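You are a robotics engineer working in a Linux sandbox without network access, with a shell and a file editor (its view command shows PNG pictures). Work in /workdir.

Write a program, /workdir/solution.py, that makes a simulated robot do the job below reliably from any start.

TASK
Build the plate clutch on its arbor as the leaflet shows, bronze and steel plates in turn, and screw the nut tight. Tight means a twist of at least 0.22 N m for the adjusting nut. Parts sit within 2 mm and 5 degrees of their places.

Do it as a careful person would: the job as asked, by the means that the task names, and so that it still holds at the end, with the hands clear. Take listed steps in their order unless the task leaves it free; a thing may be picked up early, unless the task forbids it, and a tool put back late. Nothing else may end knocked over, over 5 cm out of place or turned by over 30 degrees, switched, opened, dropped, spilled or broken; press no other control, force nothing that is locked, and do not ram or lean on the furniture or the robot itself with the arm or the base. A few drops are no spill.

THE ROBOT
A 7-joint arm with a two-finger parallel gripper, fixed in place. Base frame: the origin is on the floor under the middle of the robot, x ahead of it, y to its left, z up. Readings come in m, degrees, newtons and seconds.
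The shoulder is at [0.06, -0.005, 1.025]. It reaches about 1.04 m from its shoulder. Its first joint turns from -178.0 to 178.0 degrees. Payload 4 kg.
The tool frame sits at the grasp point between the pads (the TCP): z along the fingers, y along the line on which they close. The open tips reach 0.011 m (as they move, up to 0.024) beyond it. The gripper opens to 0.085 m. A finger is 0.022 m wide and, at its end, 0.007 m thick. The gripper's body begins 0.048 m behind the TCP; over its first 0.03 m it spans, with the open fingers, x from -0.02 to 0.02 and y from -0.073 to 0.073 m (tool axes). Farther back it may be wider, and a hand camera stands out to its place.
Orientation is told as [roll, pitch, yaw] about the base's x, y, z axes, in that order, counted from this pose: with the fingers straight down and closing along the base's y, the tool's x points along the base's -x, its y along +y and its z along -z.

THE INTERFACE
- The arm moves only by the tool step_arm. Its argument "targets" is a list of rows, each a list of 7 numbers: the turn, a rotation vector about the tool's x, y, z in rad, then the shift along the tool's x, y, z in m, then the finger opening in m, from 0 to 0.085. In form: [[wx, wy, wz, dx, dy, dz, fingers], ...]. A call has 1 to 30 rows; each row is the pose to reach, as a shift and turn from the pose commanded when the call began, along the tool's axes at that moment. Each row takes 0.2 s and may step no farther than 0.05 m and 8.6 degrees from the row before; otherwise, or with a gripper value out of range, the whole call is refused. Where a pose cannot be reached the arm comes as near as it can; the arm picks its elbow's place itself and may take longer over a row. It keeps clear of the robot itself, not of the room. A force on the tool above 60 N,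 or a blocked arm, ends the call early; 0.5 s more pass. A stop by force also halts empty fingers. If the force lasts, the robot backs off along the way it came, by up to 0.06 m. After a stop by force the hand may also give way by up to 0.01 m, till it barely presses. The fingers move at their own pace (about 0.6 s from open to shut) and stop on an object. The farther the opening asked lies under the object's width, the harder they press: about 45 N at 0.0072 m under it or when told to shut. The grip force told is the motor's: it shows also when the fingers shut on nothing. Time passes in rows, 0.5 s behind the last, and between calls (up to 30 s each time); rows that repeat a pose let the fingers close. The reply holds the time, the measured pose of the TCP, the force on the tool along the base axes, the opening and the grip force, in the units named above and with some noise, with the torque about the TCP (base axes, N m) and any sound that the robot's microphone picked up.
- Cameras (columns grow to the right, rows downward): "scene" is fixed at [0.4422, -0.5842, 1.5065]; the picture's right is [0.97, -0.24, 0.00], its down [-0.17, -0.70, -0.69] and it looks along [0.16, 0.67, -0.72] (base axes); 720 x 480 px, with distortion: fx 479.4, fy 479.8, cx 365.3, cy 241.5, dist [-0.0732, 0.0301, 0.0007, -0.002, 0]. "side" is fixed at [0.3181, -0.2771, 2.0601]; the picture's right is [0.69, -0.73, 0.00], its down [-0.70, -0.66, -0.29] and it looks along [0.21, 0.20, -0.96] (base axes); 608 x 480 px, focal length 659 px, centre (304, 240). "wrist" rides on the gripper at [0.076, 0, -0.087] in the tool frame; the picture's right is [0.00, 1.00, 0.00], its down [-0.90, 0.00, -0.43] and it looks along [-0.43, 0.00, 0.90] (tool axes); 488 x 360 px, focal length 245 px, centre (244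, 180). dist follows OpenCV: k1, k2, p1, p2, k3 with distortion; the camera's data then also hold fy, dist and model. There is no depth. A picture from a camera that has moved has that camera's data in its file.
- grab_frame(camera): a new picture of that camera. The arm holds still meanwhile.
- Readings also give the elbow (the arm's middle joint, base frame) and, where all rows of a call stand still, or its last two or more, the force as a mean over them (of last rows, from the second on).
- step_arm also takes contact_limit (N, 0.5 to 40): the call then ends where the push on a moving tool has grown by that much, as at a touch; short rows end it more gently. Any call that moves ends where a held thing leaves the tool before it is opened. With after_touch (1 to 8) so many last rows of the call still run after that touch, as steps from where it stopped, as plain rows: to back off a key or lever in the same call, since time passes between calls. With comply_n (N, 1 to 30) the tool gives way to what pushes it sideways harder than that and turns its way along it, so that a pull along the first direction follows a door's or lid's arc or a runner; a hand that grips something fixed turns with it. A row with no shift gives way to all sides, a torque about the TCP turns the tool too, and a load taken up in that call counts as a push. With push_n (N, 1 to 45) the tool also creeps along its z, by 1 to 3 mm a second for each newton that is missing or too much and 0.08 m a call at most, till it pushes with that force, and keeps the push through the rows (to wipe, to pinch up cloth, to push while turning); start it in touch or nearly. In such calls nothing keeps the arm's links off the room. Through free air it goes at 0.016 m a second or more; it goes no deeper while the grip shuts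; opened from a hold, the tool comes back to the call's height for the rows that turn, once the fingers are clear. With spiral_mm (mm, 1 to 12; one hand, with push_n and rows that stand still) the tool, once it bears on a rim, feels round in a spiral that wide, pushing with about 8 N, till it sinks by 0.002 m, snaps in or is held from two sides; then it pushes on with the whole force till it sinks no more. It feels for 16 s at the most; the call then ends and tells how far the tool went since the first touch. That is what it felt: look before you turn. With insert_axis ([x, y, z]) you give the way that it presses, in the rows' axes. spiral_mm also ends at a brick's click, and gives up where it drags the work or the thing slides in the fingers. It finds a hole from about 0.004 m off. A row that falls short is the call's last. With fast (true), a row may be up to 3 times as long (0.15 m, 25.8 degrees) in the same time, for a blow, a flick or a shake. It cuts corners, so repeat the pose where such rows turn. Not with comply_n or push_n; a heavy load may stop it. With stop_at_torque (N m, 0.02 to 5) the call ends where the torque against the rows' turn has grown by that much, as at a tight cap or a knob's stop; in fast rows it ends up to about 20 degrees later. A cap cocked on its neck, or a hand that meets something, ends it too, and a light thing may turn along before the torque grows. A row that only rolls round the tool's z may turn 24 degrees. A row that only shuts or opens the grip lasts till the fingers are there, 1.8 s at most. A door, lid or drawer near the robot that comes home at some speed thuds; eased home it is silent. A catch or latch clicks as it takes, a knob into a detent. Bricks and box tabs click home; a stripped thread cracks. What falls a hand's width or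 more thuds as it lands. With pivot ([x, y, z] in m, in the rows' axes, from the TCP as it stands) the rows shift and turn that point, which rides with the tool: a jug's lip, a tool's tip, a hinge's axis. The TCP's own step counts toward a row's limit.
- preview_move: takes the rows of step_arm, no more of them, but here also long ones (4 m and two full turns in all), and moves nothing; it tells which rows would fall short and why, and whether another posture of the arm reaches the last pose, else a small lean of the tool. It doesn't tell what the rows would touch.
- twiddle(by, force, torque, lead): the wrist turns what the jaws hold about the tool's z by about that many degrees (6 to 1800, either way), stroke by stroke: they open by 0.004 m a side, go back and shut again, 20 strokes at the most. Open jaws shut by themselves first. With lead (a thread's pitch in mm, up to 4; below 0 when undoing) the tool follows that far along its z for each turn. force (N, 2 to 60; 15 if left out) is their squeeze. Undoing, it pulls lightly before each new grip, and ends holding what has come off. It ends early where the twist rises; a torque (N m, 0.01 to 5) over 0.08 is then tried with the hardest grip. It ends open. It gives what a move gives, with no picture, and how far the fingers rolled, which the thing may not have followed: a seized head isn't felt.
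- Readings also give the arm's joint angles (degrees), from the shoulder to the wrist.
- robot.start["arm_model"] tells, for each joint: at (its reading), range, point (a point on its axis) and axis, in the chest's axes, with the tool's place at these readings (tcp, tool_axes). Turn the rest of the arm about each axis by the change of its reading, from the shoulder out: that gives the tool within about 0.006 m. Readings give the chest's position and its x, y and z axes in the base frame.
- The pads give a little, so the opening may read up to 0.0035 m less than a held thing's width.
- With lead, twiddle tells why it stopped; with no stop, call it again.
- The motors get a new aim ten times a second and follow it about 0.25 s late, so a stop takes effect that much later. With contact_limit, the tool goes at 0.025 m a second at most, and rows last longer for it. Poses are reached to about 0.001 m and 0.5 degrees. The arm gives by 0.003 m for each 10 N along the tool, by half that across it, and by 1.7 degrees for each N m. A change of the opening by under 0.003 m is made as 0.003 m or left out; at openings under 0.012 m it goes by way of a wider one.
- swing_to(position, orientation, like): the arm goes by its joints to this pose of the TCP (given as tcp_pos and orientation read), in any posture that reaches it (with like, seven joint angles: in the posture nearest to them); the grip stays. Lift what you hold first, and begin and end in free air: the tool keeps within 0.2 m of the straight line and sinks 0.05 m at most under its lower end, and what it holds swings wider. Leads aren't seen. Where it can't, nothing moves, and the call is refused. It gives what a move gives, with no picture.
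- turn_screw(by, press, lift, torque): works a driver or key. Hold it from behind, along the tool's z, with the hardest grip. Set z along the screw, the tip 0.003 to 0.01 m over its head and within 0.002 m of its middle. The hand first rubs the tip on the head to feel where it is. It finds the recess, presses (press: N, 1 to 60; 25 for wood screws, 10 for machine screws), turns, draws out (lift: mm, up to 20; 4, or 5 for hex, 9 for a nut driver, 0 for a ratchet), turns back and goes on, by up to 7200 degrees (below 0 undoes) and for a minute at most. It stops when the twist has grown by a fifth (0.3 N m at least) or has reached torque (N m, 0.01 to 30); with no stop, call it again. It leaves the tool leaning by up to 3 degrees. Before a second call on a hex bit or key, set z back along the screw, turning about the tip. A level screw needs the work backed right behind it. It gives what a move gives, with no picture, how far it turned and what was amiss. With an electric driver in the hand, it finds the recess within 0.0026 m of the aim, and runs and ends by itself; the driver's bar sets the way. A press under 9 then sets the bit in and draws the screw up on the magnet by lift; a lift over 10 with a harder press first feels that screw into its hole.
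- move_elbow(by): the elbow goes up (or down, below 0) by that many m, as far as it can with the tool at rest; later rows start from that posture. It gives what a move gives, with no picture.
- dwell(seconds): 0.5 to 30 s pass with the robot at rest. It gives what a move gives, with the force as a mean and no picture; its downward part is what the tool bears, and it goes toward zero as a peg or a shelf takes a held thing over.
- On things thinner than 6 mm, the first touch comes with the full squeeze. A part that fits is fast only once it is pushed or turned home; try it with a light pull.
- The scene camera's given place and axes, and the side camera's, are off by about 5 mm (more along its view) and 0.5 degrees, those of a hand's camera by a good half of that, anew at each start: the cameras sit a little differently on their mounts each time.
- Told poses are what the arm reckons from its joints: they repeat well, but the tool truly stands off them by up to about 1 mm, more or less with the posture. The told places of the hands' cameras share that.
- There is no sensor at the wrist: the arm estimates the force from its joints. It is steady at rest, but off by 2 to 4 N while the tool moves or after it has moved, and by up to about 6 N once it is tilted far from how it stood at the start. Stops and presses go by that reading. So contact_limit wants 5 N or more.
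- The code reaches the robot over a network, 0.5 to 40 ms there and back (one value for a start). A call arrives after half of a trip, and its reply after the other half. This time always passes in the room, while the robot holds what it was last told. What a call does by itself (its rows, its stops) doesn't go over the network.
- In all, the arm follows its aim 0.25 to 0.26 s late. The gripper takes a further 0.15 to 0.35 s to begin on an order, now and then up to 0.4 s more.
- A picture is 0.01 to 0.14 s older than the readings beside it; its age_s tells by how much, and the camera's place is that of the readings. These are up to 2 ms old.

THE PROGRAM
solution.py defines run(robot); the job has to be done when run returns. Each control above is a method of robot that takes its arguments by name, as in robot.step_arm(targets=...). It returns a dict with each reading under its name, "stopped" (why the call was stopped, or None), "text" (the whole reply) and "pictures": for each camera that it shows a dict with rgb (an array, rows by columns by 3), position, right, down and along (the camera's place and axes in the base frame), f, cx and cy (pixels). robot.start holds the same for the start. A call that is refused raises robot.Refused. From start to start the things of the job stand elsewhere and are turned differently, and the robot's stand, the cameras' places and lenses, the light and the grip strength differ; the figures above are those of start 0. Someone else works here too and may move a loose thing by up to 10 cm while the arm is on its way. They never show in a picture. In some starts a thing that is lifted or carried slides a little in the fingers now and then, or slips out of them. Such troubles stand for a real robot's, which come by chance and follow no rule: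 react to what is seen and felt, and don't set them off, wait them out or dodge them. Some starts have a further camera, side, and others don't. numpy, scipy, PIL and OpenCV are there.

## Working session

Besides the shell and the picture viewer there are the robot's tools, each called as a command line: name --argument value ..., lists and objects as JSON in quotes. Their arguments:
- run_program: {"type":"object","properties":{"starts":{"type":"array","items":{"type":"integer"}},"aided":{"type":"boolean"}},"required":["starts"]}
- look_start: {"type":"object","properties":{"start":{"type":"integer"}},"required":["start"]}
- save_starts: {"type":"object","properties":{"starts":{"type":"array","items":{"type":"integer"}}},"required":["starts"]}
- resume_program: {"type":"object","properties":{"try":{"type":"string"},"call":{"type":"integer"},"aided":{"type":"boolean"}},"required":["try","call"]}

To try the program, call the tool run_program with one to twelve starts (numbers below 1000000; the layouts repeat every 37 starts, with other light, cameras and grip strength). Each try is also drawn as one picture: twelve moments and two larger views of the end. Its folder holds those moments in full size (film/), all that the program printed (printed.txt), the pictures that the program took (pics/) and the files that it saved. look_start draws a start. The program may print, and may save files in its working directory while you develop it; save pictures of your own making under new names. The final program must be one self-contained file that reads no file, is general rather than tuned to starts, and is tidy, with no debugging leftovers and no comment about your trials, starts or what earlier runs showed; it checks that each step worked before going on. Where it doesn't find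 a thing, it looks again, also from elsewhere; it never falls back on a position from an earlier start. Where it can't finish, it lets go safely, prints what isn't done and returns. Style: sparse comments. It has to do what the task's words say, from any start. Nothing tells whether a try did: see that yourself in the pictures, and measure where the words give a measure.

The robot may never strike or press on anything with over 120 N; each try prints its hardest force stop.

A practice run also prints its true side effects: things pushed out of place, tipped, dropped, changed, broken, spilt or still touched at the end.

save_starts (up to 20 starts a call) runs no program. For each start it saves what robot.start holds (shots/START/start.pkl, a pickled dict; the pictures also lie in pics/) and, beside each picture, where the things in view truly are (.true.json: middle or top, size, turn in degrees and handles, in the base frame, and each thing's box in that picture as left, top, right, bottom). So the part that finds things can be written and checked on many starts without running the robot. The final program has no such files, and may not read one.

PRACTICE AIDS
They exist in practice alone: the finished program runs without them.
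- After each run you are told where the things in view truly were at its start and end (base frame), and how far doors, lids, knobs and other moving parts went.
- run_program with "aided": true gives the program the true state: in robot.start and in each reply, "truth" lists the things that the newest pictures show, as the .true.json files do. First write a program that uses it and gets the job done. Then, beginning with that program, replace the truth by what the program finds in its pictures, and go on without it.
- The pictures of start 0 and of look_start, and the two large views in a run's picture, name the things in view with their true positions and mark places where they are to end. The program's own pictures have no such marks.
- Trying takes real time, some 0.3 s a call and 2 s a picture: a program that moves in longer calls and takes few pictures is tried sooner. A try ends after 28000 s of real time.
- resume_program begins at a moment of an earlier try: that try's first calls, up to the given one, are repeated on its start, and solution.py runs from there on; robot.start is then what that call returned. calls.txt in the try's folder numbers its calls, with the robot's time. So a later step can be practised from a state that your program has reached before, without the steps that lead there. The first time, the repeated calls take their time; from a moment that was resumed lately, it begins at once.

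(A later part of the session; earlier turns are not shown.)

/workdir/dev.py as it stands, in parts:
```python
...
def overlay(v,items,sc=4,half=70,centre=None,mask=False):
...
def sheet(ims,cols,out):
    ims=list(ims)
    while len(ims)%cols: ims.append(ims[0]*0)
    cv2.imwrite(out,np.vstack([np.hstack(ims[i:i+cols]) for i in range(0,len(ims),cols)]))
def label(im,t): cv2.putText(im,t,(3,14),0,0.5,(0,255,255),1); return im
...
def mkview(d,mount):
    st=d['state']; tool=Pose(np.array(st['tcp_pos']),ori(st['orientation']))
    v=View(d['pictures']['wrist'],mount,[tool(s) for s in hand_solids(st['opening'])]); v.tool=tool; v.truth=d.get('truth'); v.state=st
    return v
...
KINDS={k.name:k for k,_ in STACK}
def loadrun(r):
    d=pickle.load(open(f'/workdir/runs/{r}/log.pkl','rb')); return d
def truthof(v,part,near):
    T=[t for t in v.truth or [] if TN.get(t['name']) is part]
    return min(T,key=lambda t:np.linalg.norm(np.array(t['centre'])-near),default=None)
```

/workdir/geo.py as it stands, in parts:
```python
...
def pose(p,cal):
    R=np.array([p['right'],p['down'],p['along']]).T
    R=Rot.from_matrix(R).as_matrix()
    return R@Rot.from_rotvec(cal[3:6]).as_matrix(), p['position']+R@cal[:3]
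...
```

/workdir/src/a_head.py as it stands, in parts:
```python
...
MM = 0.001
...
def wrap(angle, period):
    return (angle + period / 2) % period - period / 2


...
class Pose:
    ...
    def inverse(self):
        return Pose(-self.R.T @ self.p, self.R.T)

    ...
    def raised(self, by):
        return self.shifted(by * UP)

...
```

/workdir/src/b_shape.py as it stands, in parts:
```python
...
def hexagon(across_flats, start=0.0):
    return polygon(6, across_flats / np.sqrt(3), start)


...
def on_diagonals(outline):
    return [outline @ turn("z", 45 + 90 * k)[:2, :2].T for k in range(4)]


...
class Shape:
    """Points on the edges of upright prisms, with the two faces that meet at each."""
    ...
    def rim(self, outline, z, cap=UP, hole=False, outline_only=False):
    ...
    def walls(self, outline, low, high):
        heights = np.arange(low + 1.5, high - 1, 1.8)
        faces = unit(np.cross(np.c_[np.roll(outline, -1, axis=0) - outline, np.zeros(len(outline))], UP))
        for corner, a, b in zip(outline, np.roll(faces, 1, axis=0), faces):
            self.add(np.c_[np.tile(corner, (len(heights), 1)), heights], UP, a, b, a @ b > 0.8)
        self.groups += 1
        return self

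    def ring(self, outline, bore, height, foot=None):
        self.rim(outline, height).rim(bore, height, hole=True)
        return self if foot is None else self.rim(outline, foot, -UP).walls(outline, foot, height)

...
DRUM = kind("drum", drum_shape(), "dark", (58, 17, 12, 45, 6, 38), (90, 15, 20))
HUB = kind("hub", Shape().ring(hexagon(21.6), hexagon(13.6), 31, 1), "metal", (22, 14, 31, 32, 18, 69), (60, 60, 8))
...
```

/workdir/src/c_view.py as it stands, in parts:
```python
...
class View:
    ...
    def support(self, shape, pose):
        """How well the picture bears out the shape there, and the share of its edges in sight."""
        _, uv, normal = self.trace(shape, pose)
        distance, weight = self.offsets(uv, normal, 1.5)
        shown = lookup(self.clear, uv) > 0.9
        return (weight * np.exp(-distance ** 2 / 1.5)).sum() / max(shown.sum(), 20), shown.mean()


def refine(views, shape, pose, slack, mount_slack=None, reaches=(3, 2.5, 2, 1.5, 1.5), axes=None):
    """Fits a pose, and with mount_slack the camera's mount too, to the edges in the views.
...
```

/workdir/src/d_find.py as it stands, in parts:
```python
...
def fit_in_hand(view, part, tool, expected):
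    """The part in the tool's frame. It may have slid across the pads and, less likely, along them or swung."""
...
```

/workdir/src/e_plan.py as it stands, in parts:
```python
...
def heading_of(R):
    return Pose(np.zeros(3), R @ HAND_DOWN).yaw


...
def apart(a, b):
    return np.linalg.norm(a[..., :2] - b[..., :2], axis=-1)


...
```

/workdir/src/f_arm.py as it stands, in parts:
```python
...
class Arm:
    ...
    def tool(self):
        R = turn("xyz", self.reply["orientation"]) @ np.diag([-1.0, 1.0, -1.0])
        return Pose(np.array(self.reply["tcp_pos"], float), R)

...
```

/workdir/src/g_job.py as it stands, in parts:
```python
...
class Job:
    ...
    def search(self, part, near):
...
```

```bash
cd /workdir && for r in 007_start0 008_start0 009_start0 011_start7 012_start7 013_start7 017_start7 018_start7; do echo "== $r"; tail -24 runs/$r/printed.txt | cut -c1-330; done
```

```text
== 007_start0
moment: [-0.31, -0.2, -0.07]
opening: 0.0509
gripper_force: 0.0
joint angles: [18.2, 55.2, 40.4, 63.6, -34.2, 72.3, -160.7]
elbow: [0.393, 0.102, 1.2619]
chest position: [0.0, -0.0, 1.0248]
chest axes: [[1.0, 0.0, 0.0], [0.0, 1.0, 0.0], [0.0, 0.0, 1.0]]
fingers rolled: 900.0
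strokes: 6
clock: 549.7
tcp_pos: [0.6755, 0.0101, 0.8497]
orientation: [0.5, -0.1, -0.1]
ft_force: [-0.1, 0.1, 2.3]
mean force: [-0.16, 0.09, 2.3]
moment: [0.1, 0.0, -0.01]
opening: 0.0509
gripper_force: 0.1
joint angles: [17.9, 55.1, 39.6, 64.0, -33.9, 71.6, -160.7]
elbow: [0.3931, 0.1, 1.2619]
chest position: [0.0, -0.0, 1.0248]
chest axes: [[1.0, 0.0, 0.0], [0.0, 1.0, 0.0], [0.0, 0.0, 1.0]]
fingers rolled: 720.0
strokes: 5
open 550.9 [675.5  10.1 849.7] [0.5, -0.1, -0.1] [-0.1, 0.1, 2.4] [0.1, 0.01, 0.0] 0.042 0.1 
== 008_start0
clock: 603.5 | tcp_pos: [0.6751, 0.0101, 0.8476] | orientation: [-0.2, -0.7, 103.5] | ft_force: [-1.2, -0.1, 1.2] | moment: [0.24, -0.27, 0.11] | opening: 0.0509 | gripper_force: 0.1 | fingers rolled: 297.0 | strokes: 6 | stopped: the twist at the wrist rose to the torque asked for ['stopped', 'text', 'clock', 'tcp_pos', 'orient
shut 609.0 [675.   10.3 847.3] [0.2, 0.1, -179.9] [-0.6, 0.0, 0.4] [0.48, -0.3, -0.07] 0.0341 44.6 
rest 610.1 [675.   10.3 847.3] [0.2, 0.1, -179.8] [0.2, 0.7, 0.2] [-0.2, -0.2, 0.15] 0.0341 44.9 
turn0 611.1 [675.   10.3 847.2] [0.2, 0.1, 179.8] [-0.9, 0.2, 0.9] [0.0, -0.14, 0.44] 0.0341 44.6 
turn1 612.0 [674.9  10.3 847.2] [0.1, 0.1, 178.9] [-0.3, 0.1, 0.0] [0.14, -0.11, 0.49] 0.0341 45.0 
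turn2 612.9 [675.1  10.3 847.2] [0.0, 0.1, 177.9] [-0.3, 0.3, 0.1] [-0.01, -0.17, 0.43] 0.0341 44.8 
turn3 613.8 [675.   10.2 847.2] [0.0, 0.1, 176.8] [-0.4, 0.6, -0.5] [-0.17, -0.2, 0.4] 0.0341 44.3 
turn4 614.8 [675.1  10.2 847.2] [-0.1, 0.1, 175.8] [-0.1, 0.3, -0.2] [0.16, -0.23, 0.36] 0.0341 44.3 
turn5 615.7 [674.9  10.2 847.2] [-0.1, 0.1, 174.8] [-0.8, 0.2, 0.1] [0.14, -0.23, 0.3] 0.0341 44.4 
turn6 616.6 [674.7  10.2 847.2] [-0.1, 0.1, 173.9] [-1.5, -0.1, 0.5] [0.2, -0.28, 0.31] 0.0341 44.9 
turn7 617.5 [674.6  10.3 847.2] [-0.1, 0.0, 172.6] [-3.1, 0.8, 0.8] [-0.02, -0.21, 0.27] 0.0341 44.7 
turn8 618.5 [674.8  10.2 847.2] [-0.1, 0.0, 171.6] [-0.2, 1.2, 0.5] [-0.26, -0.19, 0.33] 0.0341 44.8 
turn9 619.4 [675.1  10.2 847.2] [-0.2, 0.0, 170.5] [-0.3, 0.6, 0.9] [0.14, -0.17, 0.16] 0.0341 45.2 
turn10 620.3 [675.2  10.2 847.2] [-0.2, 0.0, 169.8] [-0.8, 0.2, 1.2] [0.15, -0.19, 0.11] 0.0341 45.3 
turn11 621.2 [675.4  10.1 847.2] [-0.3, 0.1, 168.7] [1.0, 0.9, 0.6] [-0.13, -0.21, 0.35] 0.0341 44.8 
open 622.3 [675.5  10.2 847.3] [-0.1, 0.1, 168.1] [-0.6, 1.0, 0.5] [-0.05, -0.21, -0.1] 0.0497 0.0 
== 009_start0
2 -149.7 0.13 2.0 0.8489  
2 -159.4 0.14 2.3 0.8491 [(-161.0, 0.828)] 
2 -169.4 0.09 0.8 0.849  
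2 -179.6 0.35 0.2 0.8489 [(179.0, 0.828)] 
2 170.6 0.42 1.6 0.8488  
2 160.4 0.36 1.2 0.8486 [(165.0, 0.828)] 
2 150.4 0.45 0.8 0.8485  
2 140.6 0.53 1.0 0.8487 [(149.0, 0.828)] 
2 130.9 0.58 0.0 0.8487  
2 120.8 0.6 -0.1 0.8484 [(132.0, 0.828)] 
open [0.24, -0.37, -0.05] [(132.0, 0.828)]
3 -130.4 0.26 0.8 0.8484  
3 -139.7 0.57 0.6 0.8483 [(127.0, 0.828)] 
3 -150.3 0.54 0.6 0.8484  
3 -159.9 0.54 0.4 0.8483 [(126.0, 0.828)] 
3 -170.5 0.27 1.0 0.8483  
3 179.8 0.23 1.8 0.8482 [(126.0, 0.828)] 
3 169.9 0.33 2.0 0.8481  
3 160.0 0.49 1.6 0.8482 [(126.0, 0.828)] 
3 149.7 0.43 1.1 0.8481  
3 139.9 0.41 0.6 0.8482 [(126.0, 0.828)] 
3 130.0 0.58 1.2 0.8482  
3 119.7 0.43 1.1 0.8482 [(126.0, 0.828)] 
open [0.11, -0.18, 0.08] [(126.0, 0.828)]
== 011_start7
336.1 900.0 6 None 0.8534 -0.2 [(-44.0, 0.832)]
396.3 720.0 5 None 0.8514 -0.4 [(-42.0, 0.829)]
460.7 367.0 7 the twist at the wrist rose to the torque asked for 0.8516 161.5 [(36.0, 0.828)]
[0.1, -0.05, 0.11, 0.19, 0.21, 0.4, 0.12, 0.28, 0.05, 0.05, 0.09, 0.22, 0.08, 0.15, 0.23, 0.11] 0.164 [(30.0, 0.828)] 21.7
[0.25, -0.03, 0.13, 0.0, 0.22, -0.04, 0.26, 0.14, 0.23, 0.23, 0.01, 0.29, 0.18, 0.29, 0.28, 0.15] 0.169 [(28.0, 0.828)] 22.0
free [0.01, 0.09, 0.0, 0.05, 0.04, -0.06, -0.01, 0.0, 0.04, -0.03, 0.07, 0.14, 0.06, 0.13, 0.14, 0.06] 0.045
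== 012_start7
gripper_force: 0.2
joint angles: [6.6, 43.9, 1.2, 75.6, -1.4, 60.4, -5.0]
elbow: [0.3499, 0.0279, 1.3279]
joints allow a turn about the tool's z of: [200.0, -220.0]
chest position: [0.0, 0.0, 1.0247]
chest axes: [[1.0, 0.0, 0.0], [0.0, 1.0, 0.0], [0.0, 0.0, 1.0]]
  fine 1 [ 0.6 -0.6  0.2]
touch 598.7 [623.5  62.  859.5] [0.0, 0.1, -130.2] [-2.2, 0.6, 0.2] [-0.11, -0.27, 0.13] 0.0196 0.0 stopped in row 3: the force on the tool changed by
push 599.8 [624.3  61.3 859.4] [0.0, 0.3, -130.2] [-10.7, -1.0, 27.6] [-0.01, 0.18, 0.1] 0.0213 2.5 
end 608.9 [634.9  51.3 859.4] [-0.8, 1.7, 134.4] [2.5, -13.2, 40.9] [-0.33, 0.41, 0.26] 0.0217 4.4 
!! clock: 610.3
tcp_pos: [0.6342, 0.052, 0.8601]
orientation: [-0.6, 1.6, 134.2]
ft_force: [-3.4, -0.2, 1.2]
moment: [-0.1, -0.33, -0.04]
opening: 0.0196
gripper_force: 0.5
joint angles: [13.3, 44.8, 14.5, 75.4, -10.8, 59.6, -43.4]
elbow: [0.351, 0.0628, 1.322]
joints allow a turn about the tool's z of: [160.0, -260.0]
chest position: [-0.0001, 0.0001, 1.0248]
chest axes: [[1.0, 0.0001, 0.0], [-0.0001, 1.0, 0.0], [0.0, 0.0, 1.0]]
stopped in row 1: the held thing left the tool; the commanded pose is now the measured one
40 [0.33, 0.24, 0.29, 0.25, 0.32, 0.49, 0.41, 0.26] 0.337 [(17.0, 0.828)]
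== 013_start7
7 stopped in row 1: the held thing left the tool; th
end 542.6 [629.7  53.2 859.7] [-1.4, 3.8, 145.4] [-3.2, -8.0, 23.7] [-0.42, 0.55, -0.02] 0.0243 5.1 
45 0.022 1 [-0.2, 0.45, 0.32, 0.22, 0.35, 0.25, -0.1, 0.02, -0.02] 0.149 28.6 [6.0]
4 stopped in row 3: the held thing left the tool; th
8 stopped in row 3: the arm was blocked (hand on som
end 563.3 [626.8  74.4 814.4] [-2.5, -0.4, 138.2] [-7.8, 0.5, 6.8] [-0.47, -0.63, -0.19] 0.0768 0.0 stopped in row 3: the arm was blocked (hand on som
45 0.027 1 [0.0, 0.12, 0.27, 0.15, -0.11, -0.02, 0.76, 1.11, -0.19] 0.281 26.4 [-6.0]
end 584.6 [620.6  61.8 817.4] [0.6, 1.3, -134.2] [-12.8, 10.5, 38.1] [-0.06, -0.26, -0.31] 0.0844 0.0 
45 0.027 -1 [-0.06, -0.29, -0.24, -0.16, -0.03, -0.03, -0.29, -0.2, -0.31] -0.18 36.1 [12.0]
4 stopped in row 3: the arm was blocked (hand on som
end 600.6 [632.6  64.4 845. ] [-2.2, 2.5, 177.5] [-5.0, 2.3, 3.7] [-0.34, -0.15, 0.05] 0.0319 3.7 stopped in row 3: the arm was blocked (hand on som
45 0.027 -1 [-0.09, -0.54, -0.02, -0.17, 0.05] -0.047 21.4 [19.0]
    -130.9 0.05 [19.0]
    -142.0 -0.0 [19.0]
    -153.0 -0.11 [19.0]
    -164.2 -0.01 [19.0]
    -175.0 0.23 [19.0]
    174.1 0.06 [19.0]
    163.1 0.21 [18.0]
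    152.0 0.04 [18.0]
    141.1 0.18 [18.0]
    130.1 0.12 [18.0]
    119.0 0.09 [18.0]
    108.2 0.03 [18.0]
== 017_start7
28.0
[(0, np.float64(2.8)), (np.float64(9.3), np.float64(16.2)), (np.float64(15.6), np.float64(27.2)), (np.float64(19.5), np.float64(31.7)), (np.float64(22.5), np.float64(36.4)), (np.float64(24.4), np.float64(39.5))] [-14.7, -1.5, 41.2] [0.6245, 0.0603, 0.8592]
end 547.5 [629.7  49.2 859.5] [-0.2, 0.8, 129.3] [-8.4, -10.0, 39.6] [-0.68, 0.53, 0.35] 0.0 11.7 
45 0.0 1 [0.17, 0.12, 0.13, 0.33, 0.1, 0.24, 0.26, 0.35] 0.235 38.3 NUT 28.0
[(0, np.float64(6.3)), (np.float64(9.6), np.float64(21.9)), (np.float64(15.8), np.float64(31.3)), (np.float64(19.9), np.float64(37.3)), (np.float64(22.7), np.float64(42.1)), (np.float64(24.4), np.float64(45.1))] [-18.8, -2.7, 47.6] [0.6253, 0.0597, 0.8596]
end 572.6 [629.9  48.5 859.4] [-0.3, 0.8, 129.0] [-11.6, -12.1, 46.5] [0.02, 0.35, 0.11] 0.0 12.3 
50 0.0 1 [0.18, 0.28, 0.19, 0.19, 0.21, 0.1, 0.23, 0.11] 0.172 44.6 NUT 28.0
[(0, np.float64(0.6)), (np.float64(9.8), np.float64(15.7)), (np.float64(16.2), np.float64(24.5)), (np.float64(20.7), np.float64(32.2)), (np.float64(23.5), np.float64(35.6)), (np.float64(25.6), np.float64(38.5))] [-15.0, -3.7, 41.3] [0.6262, 0.0596, 0.8597]
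7 stopped in row 3: the held thing left the tool; th
end 598.5 [634.1  50.9 860.1] [-0.6, 1.4, 129.2] [-2.5, 1.0, 2.7] [-0.33, -0.1, 0.03] 0.0131 0.2 stopped in row 3: the held thing left the tool; th
45 0.014 1 [0.35, 0.25, 0.24, 0.26, 0.01, 0.25, 0.37, 0.03] 0.193 31.0 NUT 25.0
[(0, np.float64(2.9)), (np.float64(10.4), np.float64(17.8)), (np.float64(17.4), np.float64(29.8)), (np.float64(21.9), np.float64(1.4)), (np.float64(32.6), np.float64(17.0)), (np.float64(39.8), np.float64(28.6))] [-13.8, -3.8, 34.9] [0.6285, 0.0585, 0.8595]
0 stopped in row 3: the held thing left the tool; th
end 615.7 [629.1  56.7 859.5] [-0.1, 0.1, -142.7] [-6.2, -0.7, 4.4] [-0.16, -0.34, 0.1] 0.0177 0.5 stopped in row 3: the held thing left the tool; th
numpy/_core/fromnumeric.py:3860: RuntimeWarning: Mean of empty slice.
  return _methods._mean(a, axis=axis, dtype=dtype,
numpy/_core/_methods.py:144: RuntimeWarning: invalid value encountered in scalar divide
  ret = ret.dtype.type(ret / rcount)
50 0.018 1 [0.1] nan nan NUT 25.0
[(0, np.float64(1.4)), (np.float64(10.7), np.float64(18.3)), (np.float64(17.7), np.float64(28.6)), (np.float64(22.4), np.float64(34.8)), (np.float64(25.7), np.float64(40.9)), (np.float64(27.7), np.float64(42.7))] [-16.6, -1.7, 46.8] [0.6262, 0.0595, 0.8594]
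7 stopped in row 3: the held thing left the tool; th
end 638.1 [636.7  51.3 860.1] [-0.3, 1.6, 130.2] [-4.2, 1.0, 2.6] [-0.23, -0.34, 0.0] 0.0177 0.7 stopped in row 3: the held thing left the tool; th
50 0.018 1 [0.43, 0.42, 0.3, 0.25, 0.37, 0.25, 0.17, 0.0] 0.223 34.4 NUT 12.0
== 018_start7
28.0
pressed 3 [-2.3  0.  42.6] [ -6.1  -2.1 -25.9] [0.3, 1.1, -149.8]
 [0 -1|-2 1 46|0.44|23] [-0 0|-6 -1 47|0.30|17] [0 -1|-4 2 43|0.39|14] [1 -1|-1 -0 44|0.46|14] [2 -1|2 -2 42|0.29|14] [3 -2|10 -6 44|0.41|14] [3 -2|18 -9 43|0.33|13]!! stopped in row 2: the arm was blocked; the commanded pose is now the measured one
 [1 -1|-0 2 3|-0.03|12]
!! stopped in row 1: the held thing left the tool; the commanded pose is now the measured one
45 0.02 1 0.308 NUT 12.0
pressed 4 [-2.3  0.4 44.5] [ -7.1  -2.1 -30.5] [0.8, 2.2, -150.0]
 [1 -1|-1 -2 42|0.37|12] [2 -1|4 -1 40|0.26|12] [3 -2|8 -3 43|0.30|12]!! stopped in row 2: the arm was blocked; the commanded pose is now the measured one
 [3 -2|-2 -3 -0|-0.04|12]
!! stopped in row 1: the held thing left the tool; the commanded pose is now the measured one
45 0.02 1 0.13 NUT 12.0
pressed 4 [-0.9 -1.6 43.8] [ -8.   -0.5 -30. ] [-0.8, 2.2, 149.8]
 [0 -1|-2 -3 43|-0.27|12] [0 -0|1 -4 45|-0.28|17] [0 0|3 -5 44|-0.34|23] [0 0|2 -4 46|-0.15|29] [0 1|3 -2 43|-0.24|35] [-0 1|1 -2 44|-0.26|41] [-0 1|2 -0 44|-0.32|47] [-0 1|4 3 44|-0.31|53] [-1 1|1 4 46|-0.13|59] [-0 1|1 5 47|-0.03|65]
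!! stopped in row 5: the held thing left the tool; the commanded pose is now the measured one
45 0.02 -1 -0.222 NUT 65.0
pressed 4 [-1.6  1.1 44.2] [ -8.7  -2.5 -28. ] [1.0, 1.6, -149.7]
 [-0 -0|-5 -0 46|0.09|60] [-0 -1|-5 1 46|0.08|54] [-0 -1|-6 -0 46|0.20|48] [-0 -1|-8 -1 47|0.33|42] [-0 0|-7 0 45|0.38|36] [-0 -0|-8 -2 44|0.30|30] [-0 -0|-9 -3 46|0.24|25] [1 -1|-6 -2 44|0.38|24]!! stopped in row 1: the held thing left the tool; the commanded pose is now the measured one
 [2 -1|-1 2 2|0.09|23]
45 0.02 1 0.274 NUT 23.0
```

```bash
cd /workdir && head -12 runs/021_start1/log.txt | cut -c1-200; awk '$2>66 && $2<82' runs/021_start1/calls.txt; grep -h -i "out of reach" runs/*/printed.txt | sort | uniq -c | sort -rn | head -5 | cut -c1-300
```

```text
    stop: stopped in row 9: the force on the tool changed by as much as was aske t30 p[724.7, 60.4, 854.2] h0 l0 F[0.1, 1.2, 1.5] o0.0
survey 12 0.7396 [725.6, 60.2, 739.6] -0.1 [('was', 0.92), ('ste', 0.9), ('thr', 0.85), ('adj', 0.81), ('bro', 0.81), ('bro', 0.8), ('pre', 0.78), ('ste', 0.76), ('bro', 0.76), ('bro', 0.74), ('ste', 
washer #12 score 0.83 grip 36.4 t63 p[588.5, 330.3, 860.0] h-0 l0 F[0.8, -0.7, -0.3] o37.6
  grip #13 score 0.94  moved [-0.2, -0.1, 0.0] [0.0, -0.0, 0.0] err [0.8, 0.5, -0.2] yaw 0.0 tilt 0.2/1
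  lower True h 24.8 seat 22 t76 p[726.0, 60.3, 785.0] h-0 l0 F[-3.1, -0.2, 6.9] o37.6
    stop: the arm fell short t78 p[725.9, 60.2, 785.1] h-0 l0 F[0.1, 0.1, -0.2] o46.4
    stop: the arm fell short t79 p[725.0, 60.9, 856.7] h-0 l0 F[0.4, 1.0, -0.6] o46.4
  inspect #14 (0.75, [0.1, -0.2, 0.0], -0.1, 'err [0.7, -0.1, -0.4] yaw 0.0 tilt 0.0/0')
drum #15 score 0.71 grip 36.0 t97 p[611.0, 60.0, 861.2] h7 l3 F[1.1, 0.5, -2.7] o58.1
  grip #16 score 0.74  moved [-0.4, -0.2, 0.1] [0.0, 0.2, 0.1] err [-0.4, 0.5, -0.8] yaw -0.2 tilt 0.2/0
  lower True h 26.2 seat 26 t107 p[725.8, 60.1, 787.4] h-0 l3 F[0.3, 0.5, 1.1] o58.1
  inspect #17 (0.63, [0.4, 0.1, 0.0], -0.1, 'err [1.0, 0.2, 0.1] yaw -0.1 tilt 0.0/0')
48 66.7 s step_arm
49 67.4 s step_arm
50 68.1 s step_arm
51 71.4 s step_arm
52 72.1 s step_arm
53 72.9 s step_arm
54 73.6 s step_arm
55 74.3 s step_arm
56 76.0 s step_arm
57 77.6 s step_arm
58 78.9 s step_arm
59 80.1 s step_arm
60 80.1 s grab_frame
61 81.6 s step_arm
62 81.6 s grab_frame
      1 out of reach, approached as far as the arm can: row 8 (row 8: joint 4 at its end (1 is at the shoulder); short by 0.013 m and 2.0 degrees)
      1 out of reach, approached as far as the arm can: row 3 (row 3: joint 4 at its end (1 is at the shoulder); short by 0.032 m and 0.0 degrees)
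      1 out of reach, approached as far as the arm can: row 2 (row 2: joint 4 at its end (1 is at the shoulder); short by 0.002 m and 3.0 degrees)
```

```bash
cd /workdir && for f in $(grep -l -i "out of reach" runs/*/printed.txt); do echo $f; grep -B3 -A4 -i "out of reach" $f | cut -c1-300 | head -30; done
```

```text
runs/005_start0/printed.txt
gripper_force: 0.0
joint angles: [-25.5, 83.6, 38.1, 2.4, -46.3, 98.3, -64.0]
elbow: [0.4349, -0.186, 1.0679]
out of reach, approached as far as the arm can: row 2 (row 2: joint 4 at its end (1 is at the shoulder); short by 0.002 m and 3.0 degrees)
joints allow a turn about the tool's z of: [110.0, -230.0]
chest position: [0.0, -0.0, 1.0248]
chest axes: [[1.0, 0.0, 0.0], [0.0, 1.0, 0.0], [0.0, 0.0, 1.0]]
go [ 0.72  -0.275  0.79 ] -> [0.7184, -0.2749, 0.7834] [-0.3, -9.1, 90.0] [1.7, 1.0, 0.5] 0.0852 None []
runs/007_start0/printed.txt
gripper_force: 0.2
joint angles: [23.4, 75.8, -4.7, 3.3, 4.7, 100.5, 18.7]
elbow: [0.437, 0.1572, 1.128]
out of reach, approached as far as the arm can: row 8 (row 8: joint 4 at its end (1 is at the shoulder); short by 0.013 m and 2.0 degrees)
joints allow a turn about the tool's z of: [190.0, -150.0]
chest position: [0.0, -0.0, 1.0248]
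chest axes: [[1.0, 0.0, 0.0], [0.0, 1.0, 0.0], [0.0, 0.0, 1.0]]
  fine 2 [ 0.2 -0.3 -0.1]
--
gripper_force: 43.7
joint angles: [24.3, 79.1, -0.1, 1.1, 0.2, 99.5, 19.5]
elbow: [0.439, 0.1651, 1.104]
out of reach, approached as far as the arm can: row 3 (row 3: joint 4 at its end (1 is at the shoulder); short by 0.032 m and 0.0 degrees)
joints allow a turn about the tool's z of: [190.0, -150.0]
chest position: [0.0, -0.0, 1.0248]
chest axes: [[1.0, 0.0, 0.0], [0.0, 1.0, 0.0], [0.0, 0.0, 1.0]]
  fine 3 [-0.1 -0.3  0.3]
```

```bash
cd /workdir && grep -n -A14 "^steel" runs/021_start2/log.txt | sed -n 1,75p | cut -c1-190 | grep -v "changed by as much"
```

```text
30:steel plate #44 score 0.90 grip 42.2 t293 p[579.1, -240.2, 859.6] h16 l0 F[-1.8, -0.1, -1.2] o45.6
31-  grip #45 score 0.90  moved [0.3, 0.6, -0.0] [0.0, -0.1, -0.6] err [-0.2, -0.8, -0.5] yaw 0.2 tilt 0.2/0
33-  lower True h 44.8 seat 42 t301 p[624.1, -40.3, 803.9] h-1 l0 F[-1.6, 0.1, 1.5] o45.6
34-  inspect #46 (0.55, [-0.1, -0.5, 0.0], -0.2, 'err [-0.5, -1.1, -0.3] yaw -0.2 tilt 0.0/0')
35-bronze plate #47 score 0.83 grip 43.3 t321 p[578.9, 249.9, 856.4] h-0 l1 F[-1.6, 1.9, -1.1] o57.9
36-  grip #48 score 0.84  moved [-0.1, 0.6, -0.0] [0.1, -0.0, 0.1] err [-1.3, -0.4, -0.9] yaw -0.5 tilt 0.2/1
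37-  lower True h 45.9 seat 46 t329 p[625.6, -39.9, 802.8] h-1 l1 F[-0.3, 1.7, 3.8] o57.9
38-  inspect #49 (0.58, [0.6, 0.0, 0.0], -0.6, 'err [-0.7, -0.6, -0.3] yaw -0.6 tilt 0.0/0')
39:steel plate #50 score 0.92 grip 43.1 t346 p[578.9, -325.7, 859.7] h-9 l0 F[-0.8, -0.4, -0.3] o45.3
40-  grip #51 score 0.80  moved [-1.1, -0.1, -0.1] [-0.1, -0.1, 0.3] err [-0.7, -0.7, -0.5] yaw -0.7 tilt 0.2/1
42-  SPIRAL stopped in row 3: it sank and bears again, or is held from two sides; the commanded pose is now the measured one t359 p[625.3, -40.7, 812.1] h0 l0 F[-1.6, 0.2, 2.2] o45.3
43-  lower True h 52.6 seat 50 t359 p[625.3, -40.7, 812.1] h0 l0 F[-1.6, 0.2, 2.2] o45.3
44-  inspect #52 (0.6, [0.0, -0.3, 0.0], -0.6, 'err [-0.3, -1.0, -0.3] yaw -0.6 tilt 0.0/0')
45-bronze plate #53 score 0.84 grip 42.9 t377 p[671.8, 158.0, 856.9] h-24 l0 F[-0.7, 0.9, -1.5] o57.9
46-  grip #54 score 0.82  moved [-0.3, 0.4, -0.0] [0.1, -0.1, -0.1] err [-1.1, -0.8, -1.1] yaw -0.0 tilt 0.1/1
47-  lower True h 53.8 seat 54 t388 p[625.8, -40.3, 810.9] h0 l1 F[0.0, -0.5, 5.3] o57.9
48-  inspect #55 (0.67, [0.5, 0.0, 0.0], -0.6, 'err [-0.9, -0.6, -0.3] yaw -0.6 tilt 0.0/0')
49:steel plate #56 score 0.87 grip 42.7 t406 p[669.1, -240.0, 859.6] h25 l0 F[0.2, 1.2, 0.4] o45.3
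50-  grip #57 score 0.77  moved [6.8, 0.4, -0.0] [-0.0, -0.0, -0.6] err [-0.4, -0.8, 0.1] yaw 0.2 tilt 0.1/0
52-  SPIRAL None t434 p[613.6, -44.3, 830.1] h0 l0 F[-0.3, 3.2, 8.9] o45.3
54-  lower False h 70.9 seat 58 t436 p[613.3, -44.2, 830.4] h1 l0 F[-0.7, 1.9, 3.0] o45.3
55-  grip #58 score 0.72  moved [5.0, 0.6, 0.0] [0.0, 0.1, -0.7] err [-0.4, -1.0, -0.1] yaw -1.4 tilt 0.1/0
57-  SPIRAL None t462 p[609.2, -43.9, 830.3] h-2 l1 F[-0.3, -0.7, 8.8] o45.3
59-  lower False h 70.8 seat 58 t464 p[608.8, -43.8, 830.3] h-2 l1 F[0.2, -0.6, 1.9] o45.3
60-  grip #59 score 0.70  moved [0.4, -0.5, -0.0] [0.0, -0.1, 0.5] err [-0.1, -0.9, 0.0] yaw -1.5 tilt 0.6/2
62-  SPIRAL None t490 p[609.6, -46.2, 830.2] h2 l1 F[-1.8, 4.8, 9.3] o45.3
--
73:steel plate #62 score 0.93 grip 42.9 t544 p[516.8, -41.1, 863.4] h1 l0 F[-0.2, 2.6, 0.0] o45.3
74-  grip #63 score 0.85  moved [-0.3, 0.8, -0.0] [-0.0, -0.0, -0.0] err [-0.5, -1.0, 0.0] yaw -0.4 tilt 0.5/0
76-  SPIRAL None t570 p[623.7, -39.5, 832.6] h-1 l1 F[-5.0, 2.2, 8.4] o45.3
78-  lower False h 69.8 seat 58 t571 p[624.4, -38.8, 832.8] h-0 l1 F[-1.1, 2.3, 0.2] o45.3
79-  grip #64 score 0.84  moved [-0.1, -0.6, -0.1] [-0.0, -0.1, 0.0] err [-1.0, -0.4, -0.1] yaw 0.0 tilt 0.6/1
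81-  SPIRAL None t596 p[625.7, -41.3, 830.2] h1 l1 F[-4.5, 3.8, 8.8] o45.3
83-  lower False h 67.2 seat 58 t597 p[625.6, -41.4, 830.1] h1 l1 F[-1.1, 2.4, 1.6] o45.3
84-  grip #65 score 0.80  moved [-1.1, 0.1, 1.0] [0.0, -5.4, 0.8] err [-1.2, -0.7, -1.0] yaw -0.5 tilt 5.1/4
86-  SPIRAL stopped in row 3: it sank and bears again, or is held from two sides; the commanded pose is now the measured one t614 p[622.2, -40.3, 820.8] h4 l5 F[-1.7, 1.4, 0.9] o45.3
87-  lower True h 56.8 seat 58 t614 p[622.2, -40.3, 820.8] h4 l5 F[-1.7, 1.4, 0.9] o45.3
```

```bash
cd /workdir && cat t11.py; echo ------; cat t13.py
```

```text
exec(open('dev.py').read())
import time
rows=[]
for r in sorted(sum((glob.glob(f'runs/{a}_start*') for a in sys.argv[1:]),[])):
    d=loadrun(r[5:]); A=Pose(*d['arbor']); off=np.r_[A.p[:2]-np.round(A.p[:2]/.005)*.005,A.p[2]-.74]
    for i,p in enumerate(d['pics']):
        if 'hold' not in p or not p['truth']: continue
        v=mkview(p,d['mount']); name,hp,hR=p['hold']; part=KINDS[name]; e=Pose(hp,hR); c=(0,0,part.height/2)
        t0=time.time(); f=fit_in_hand(v,part,v.tool,e); t0=time.time()-t0; t=truthof(v,part,v.tool.p)
        if t is None: continue
        tc=v.tool.inverse()(t['centre']+off); slid=(tc-e(c))*1000; er=(f.pose(c)-tc)*1000; rows.append(er)
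        if np.abs(slid).max()>1.6 or np.abs(er).max()>1.1 or f.score<.5 or t['tilt']>3: print(r[5:],i,name[:6],'slid',slid,'tilt',t['tilt'],'| err',er,'tilt %.1f score %.2f'%((v.tool@f.pose).tilt,f.score))
rows=np.array(rows); ok=np.abs(rows).max(1)<2; print(len(rows),'mean',rows[ok].mean(0),'sd',rows[ok].std(0),'%.1fs'%t0)
------
exec(open('dev.py').read())
FOOT=Shape().block(rounded_box(41.2, 51.5, 5.5), 4, 7.6)
for corner in [(34, 44), (-34, 44), (-34, -44), (34, -44)]: FOOT.block(hexagon(9.2, 30) + corner, 7.6, 12)
allr=[]
for r in sorted(sum((glob.glob(f'runs/{a}_start*') for a in sys.argv[1:]),[])):
    d=loadrun(r[5:]); A=Pose(*d['arbor']); TA=np.r_[np.round(A.p[:2]/.005)*.005,.74]; rows=[]
    for i,p in enumerate(d['pics']):
        if 'hold' not in p or not p['truth']: continue
        v=mkview(p,d['mount']); name,hp,hR=p['hold']; part=KINDS[name]; e=Pose(hp,hR); c=(0,0,part.height/2)
        f=fit_in_hand(v,part,v.tool,e); t=truthof(v,part,v.tool.p); P=v.tool@f.pose
        if t is None or apart(P.p,A.p)>.015: continue
        v.hide(P(np.vstack([np.c_[polygon(16,part.width/2+.002),np.full(16,z)] for z in (0,part.height)])))
        v.hide(A(np.vstack([np.c_[polygon(16,.031),np.full(16,z)] for z in (.022,.072)])))
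        B=refine([v],FOOT,A,[MM,MM,0,0,0,0.003],reaches=(2.5,2,1.5,1.5))
        er=(P(c)-t['centre'])*1000; rows.append(np.r_[er[:2]-(A.p-TA)[:2]*1000,er[:2]-(B.p-TA)[:2]*1000,(B.p-A.p)[:2]*1000,er[2]-(A.p[2]-.74)*1000,abs(heading_of(v.tool.R))>45,v.support(FOOT,B)[0],v.tool.tilt])
    R=np.array(rows); R=R[np.abs(R[:,:2]).max(1)<2.5]; allr.append(R); print(r[5:],len(R),'abs',R[:,:2].mean(0),'rel',R[:,2:4].mean(0),'B-A',R[:,4:6].mean(0),'sd',R[:,4:6].std(0),'z %.2f'%R[:,6].mean(),'sup %.2f'%R[:,8].min())
R=np.vstack(allr)
for nm,m in (('h0',(R[:,7]==0)&(R[:,9]<4)),('lean',(R[:,7]==0)&(R[:,9]>=4)),('h90',R[:,7]==1)): print(nm,m.sum(),'abs',R[m,:2].mean(0),R[m,:2].std(0),'rel',R[m,2:4].mean(0),R[m,2:4].std(0))
```

```bash
cd /workdir && cat > t14.py <<'E'
exec(open('dev.py').read())
rows=[]
for r in sorted(sum((glob.glob(f'runs/{a}_start*') for a in sys.argv[1:]),[])):
    d=loadrun(r[5:]); A=Pose(*d['arbor']); off=np.r_[A.p[:2]-np.round(A.p[:2]/.005)*.005,A.p[2]-.74]
    for i,p in enumerate(d['pics']):
        if 'hold' not in p or not p['truth']: continue
        v=mkview(p,d['mount']); name,hp,hR=p['hold']; part=KINDS[name]; e=Pose(hp,hR); c=(0,0,part.height/2)
        f=fit_in_hand(v,part,v.tool,e); t=truthof(v,part,v.tool.p)
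        if t is None or apart(v.tool.p,A.p)>.03: continue
        tc=v.tool.inverse()(t['centre']+off); er=(f.pose(c)-tc)*1000
        rows.append((name,r,er,heading_of(v.tool.R),v.tool.tilt,(tc-e(c))*1000,f.pose((0,0,part.grip_height))[1]*1000))
pickle.dump(rows,open('t14.pkl','wb'))
for n in KINDS:
    E=np.array([r[2] for r in rows if r[0]==n and np.abs(r[2]).max()<2 and abs(r[3])<45]); print(n[:8],len(E),E.mean(0),E.std(0))
for n in sorted(set(r[1] for r in rows)):
    S=[r for r in rows if r[1]==n and np.abs(r[2]).max()<2 and abs(r[3])<45]
    E=np.array([r[2] for r in S]); print(n[5:],len(E),E.mean(0),E.std(0),'y in hand %.2f %.2f'%(np.mean([r[6] for r in S]),np.std([r[6] for r in S])), 'true y %.2f'%np.mean([r[6]-r[2][1] for r in S]))
E
python3 t14.py 020 021
```

```text
washer 13 [-0.17 -0.21  0.17] [0.39 0.42 0.32]
drum 13 [-0.38 -0.09 -0.09] [0.44 0.49 0.36]
hub 13 [-0.13 -0.23 -0.02] [0.35 0.39 0.37]
bronze p 48 [-0.42 -0.16  0.3 ] [0.41 0.47 0.39]
steel pl 36 [-0.23 -0.14  0.11] [0.39 0.48 0.47]
pressure 11 [-0.41 -0.23  0.23] [0.28 0.46 0.27]
thrust c 12 [-0.32 -0.17  0.31] [0.35 0.43 0.32]
adjustin 15 [-0.19 -0.22  0.03] [0.35 0.5  0.35]
020_start0 13 [-0.37  0.    0.08] [0.37 0.34 0.31] y in hand 0.37 0.21 true y 0.37
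020_start12 11 [-0.32 -0.33  0.16] [0.25 0.26 0.45] y in hand -0.16 0.17 true y 0.17
020_start4 13 [-0.34  0.05  0.29] [0.32 0.19 0.34] y in hand 0.74 0.17 true y 0.69
021_start1 13 [-0.43 -0.29  0.22] [0.34 0.32 0.29] y in hand -0.18 0.18 true y 0.11
021_start10 13 [-0.33 -0.1   0.08] [0.36 0.32 0.26] y in hand -0.41 0.15 true y -0.31
021_start11 13 [-0.44 -0.66  0.16] [0.33 0.29 0.32] y in hand 0.57 0.19 true y 1.23
021_start2 18 [-0.31  0.05  0.06] [0.37 0.24 0.4 ] y in hand 0.48 0.26 true y 0.43
021_start3 13 [-0.16 -0.23  0.23] [0.46 0.3  0.63] y in hand -0.71 0.28 true y -0.48
021_start5 13 [-0.34 -0.01  0.23] [0.29 0.31 0.44] y in hand -0.54 0.17 true y -0.53
021_start6 13 [-0.31  0.53  0.01] [0.49 0.32 0.5 ] y in hand 0.68 0.18 true y 0.15
021_start7 2 [-0.36  0.25 -0.1 ] [0.18 0.03 0.17] y in hand 0.75 0.07 true y 0.51
021_start8 13 [-0.45 -0.29  0.3 ] [0.27 0.34 0.34] y in hand 0.71 0.19 true y 1.00
021_start9 13 [ 0.22 -0.95  0.2 ] [0.43 0.33 0.34] y in hand -0.56 0.13 true y 0.39
```

```bash
cd /workdir && cat > t15.py <<'E'
exec(open('dev.py').read())
HT=Shape().ring(hexagon(21.6), hexagon(13.6), 31)
PR=Shape()
for prong in on_diagonals(np.array([(24.1, -4.4), (28.7, -4.4), (28.7, 4.4), (24.1, 4.4)])): PR.walls(prong, 30, 41).rim(prong,42)
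E=[];ims=[]
for r in sorted(sum((glob.glob(f'runs/{a}_start*') for a in sys.argv[1:]),[])):
    d=loadrun(r[5:]); A=Pose(*d['arbor']); line=[]
    for i,p in enumerate(d['pics']):
        if 'inspect' not in p or not p['truth']: continue
        name,seat=p['inspect']
        if seat<.037 or seat>.063: continue
        v=mkview(p,d['mount'])
        if apart(v.tool.p,A.p)>.01: continue
        h=refine([v],HT,A.raised(.038),[.5*MM,.5*MM,0,0,0,.1],reaches=(2,1.5,1.5,1.5)); th=truthof(v,HUB,A.p)
        g=refine([v],PR,A.raised(.026),[.5*MM,.5*MM,0,0,0,.1],reaches=(3,2,1.5,1.5)); td=truthof(v,DRUM,A.p)
        ty=wrap(th['yaw']-90,60) if th else np.nan; dy=wrap(td['yaw'],90) if td else np.nan
        line.append('%.0f/%.1f|%.0f/%.1f'%(ty,h.yaw,dy,g.yaw)); E.append((h.yaw-ty,g.yaw-dy,v.support(HT,h)[0],v.support(PR,g)[0]))
        if r.endswith(('start2','start9')) and len(line) in (1,4,7,8): ims.append(label(overlay(v,[(HT,h),(PR,g)],4,50,A.raised(.06).p),r[9:]+name))
    print(r[5:],*line)
E=np.array(E); print(np.nanmean(E,0),np.nanstd(E,0),np.nanmin(E,0)); sheet(ims,4,'v/a.png')
E
python3 t15.py 020 021
```

```text
020_start0 0/1.0|0/0.2 0/2.3|0/0.2 0/2.2|0/0.2 0/1.6|0/0.1 -1/1.0|0/0.1 0/-2.2|0/0.3 0/-1.2|0/0.2 0/0.5|0/0.2
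020_start12 0/1.2|0/0.5 0/-2.4|0/0.3 0/2.1|0/0.3 0/1.1|0/-0.0 0/1.5|0/0.0 0/1.2|0/0.1 0/1.8|0/0.1 0/1.0|0/-0.1
020_start4 1/-0.3|0/-0.5 1/1.9|0/-0.2 0/1.4|0/-0.2 0/0.9|0/-0.2 0/1.4|0/-0.2 0/1.4|0/-0.1 0/0.9|0/-0.1 0/0.2|0/-0.1
021_start1 0/0.2|0/0.0 0/-1.6|0/-0.2 0/3.2|0/-0.2 0/1.5|0/-0.0 0/-2.5|0/-0.1 0/-1.9|0/-0.0 0/-0.4|0/0.0 0/1.1|0/-0.0
021_start10 0/0.5|0/-0.1 0/1.0|-1/-0.6 0/2.5|0/-0.5 0/0.8|0/-0.5 -1/-0.6|0/-0.6 0/-2.2|0/-0.5 -1/1.0|0/-0.4 -1/-0.2|0/-0.4
021_start11 0/0.1|0/0.5 0/1.5|0/0.3 -1/1.3|-1/-0.7 1/1.3|1/0.9 0/2.0|1/0.9 0/2.6|1/0.7 0/2.4|1/0.6 0/1.1|1/0.5
021_start2 0/1.1|0/-0.3 0/2.0|0/-0.1 0/1.3|0/-0.2 0/2.3|0/-0.5 0/0.1|0/-0.6 0/-0.6|0/-0.6 1/0.7|9/0.1 -5/-2.8|1/1.0
021_start3 0/0.5|0/-0.4 0/0.8|0/-0.5 0/-2.4|0/-0.5 0/1.0|-1/-0.7 1/-0.7|0/-0.1 1/1.4|0/-0.1 0/0.8|0/-0.1 0/0.5|-1/-0.5
021_start5 0/0.8|0/-0.1 0/1.8|0/-0.3 -1/1.8|0/-0.3 -1/0.2|0/-0.3 0/1.3|0/-0.3 0/0.7|0/-0.2 0/-0.2|0/-0.3 0/1.3|0/0.0
021_start6 1/0.3|0/-0.0 0/-2.3|0/-0.1 0/-4.1|-7/-6.6 4/1.3|0/-0.1 0/-4.7|0/-0.3 0/-1.8|0/-0.5 1/0.3|0/-0.2 1/0.9|0/0.0
021_start7
021_start8 0/0.7|0/0.0 1/0.3|0/0.4 0/1.2|0/0.4 0/2.4|0/0.5 0/1.5|0/0.5 0/1.8|0/0.5 0/0.1|0/0.4 0/0.2|0/0.4
021_start9 0/0.3|0/0.0 0/1.8|0/-0.4 0/0.4|0/0.0 -1/3.4|0/-0.5 0/-0.6|0/-0.4 0/-0.5|0/-0.4 0/-1.7|0/-0.3
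[ 0.52 -0.17  0.51  0.54] [1.59 0.95 0.05 0.11] [-4.69 -8.9   0.38  0.17]
```

View /workdir/v/a.png

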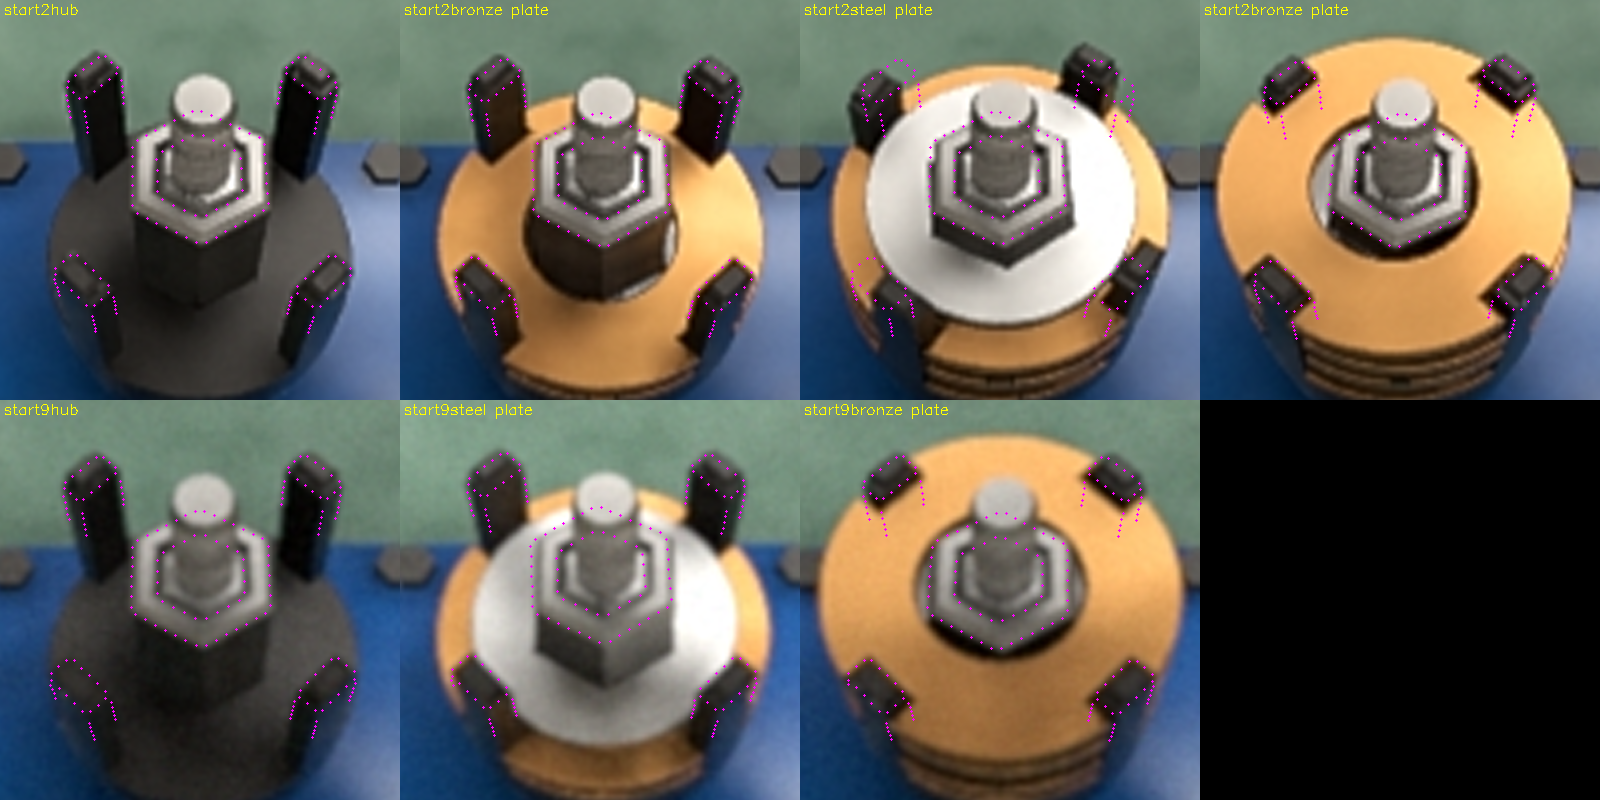

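```bash
cd /workdir && python3 - <<'E'
import glob,re
out={}
for d in sorted(glob.glob('runs/02[01]_start*')):
    cur='';sp=0
    for l in open(d+'/log.txt'):
        if not l.startswith(' ') and ' grip ' in l: cur=l.split(' #')[0][:6]; sp=0; pl=int(re.search(r' l(\d+) F',l)[1])
        if 'SPIRAL' in l: sp=1
        if l.startswith('  lower'):
            h=int(re.search(r'\] h(-?\d+)',l)[1])
            if pl>5 or abs(h)>20: out.setdefault(cur,[]).append('l%d/h%d/s%s%s'%(pl,h,l.split()[5],'*'*sp))
        if 'ASIDE' in l: out.setdefault(cur,[]).append('(aside l%d)'%pl)
for k,v in out.items(): print(k,*v)
E
```

```text
steel  l0/h90/s42 l0/h-88/s58 l0/h-88/s58 l0/h90/s42 l9/h-89/s58 l0/h-89/s42 l0/h-90/s42 l0/h-89/s58 l6/h-1/s58 (aside l0) l6/h-1/s50* l12/h1/s58 l9/h-1/s50 l15/h2/s58
bronze l6/h0/s62 l6/h0/s62 l15/h0/s54 l18/h0/s62 l15/h1/s54 l6/h-1/s54 l9/h0/s62 l6/h0/s54 l6/h1/s62
drum l0/h-29/s26 l0/h30/s26 l12/h-16/s26* l6/h0/s26
pressu (aside l51) l24/h1/s66 l6/h88/s66* l6/h89/s66* (aside l39)
thrust l15/h0/s77 l9/h0/s77 l12/h0/s77 l18/h0/s77 l24/h0/s77 l6/h0/s77
hub (aside l36) (aside l0) (aside l0) (aside l0)
adjust (aside l0) (aside l9)
```

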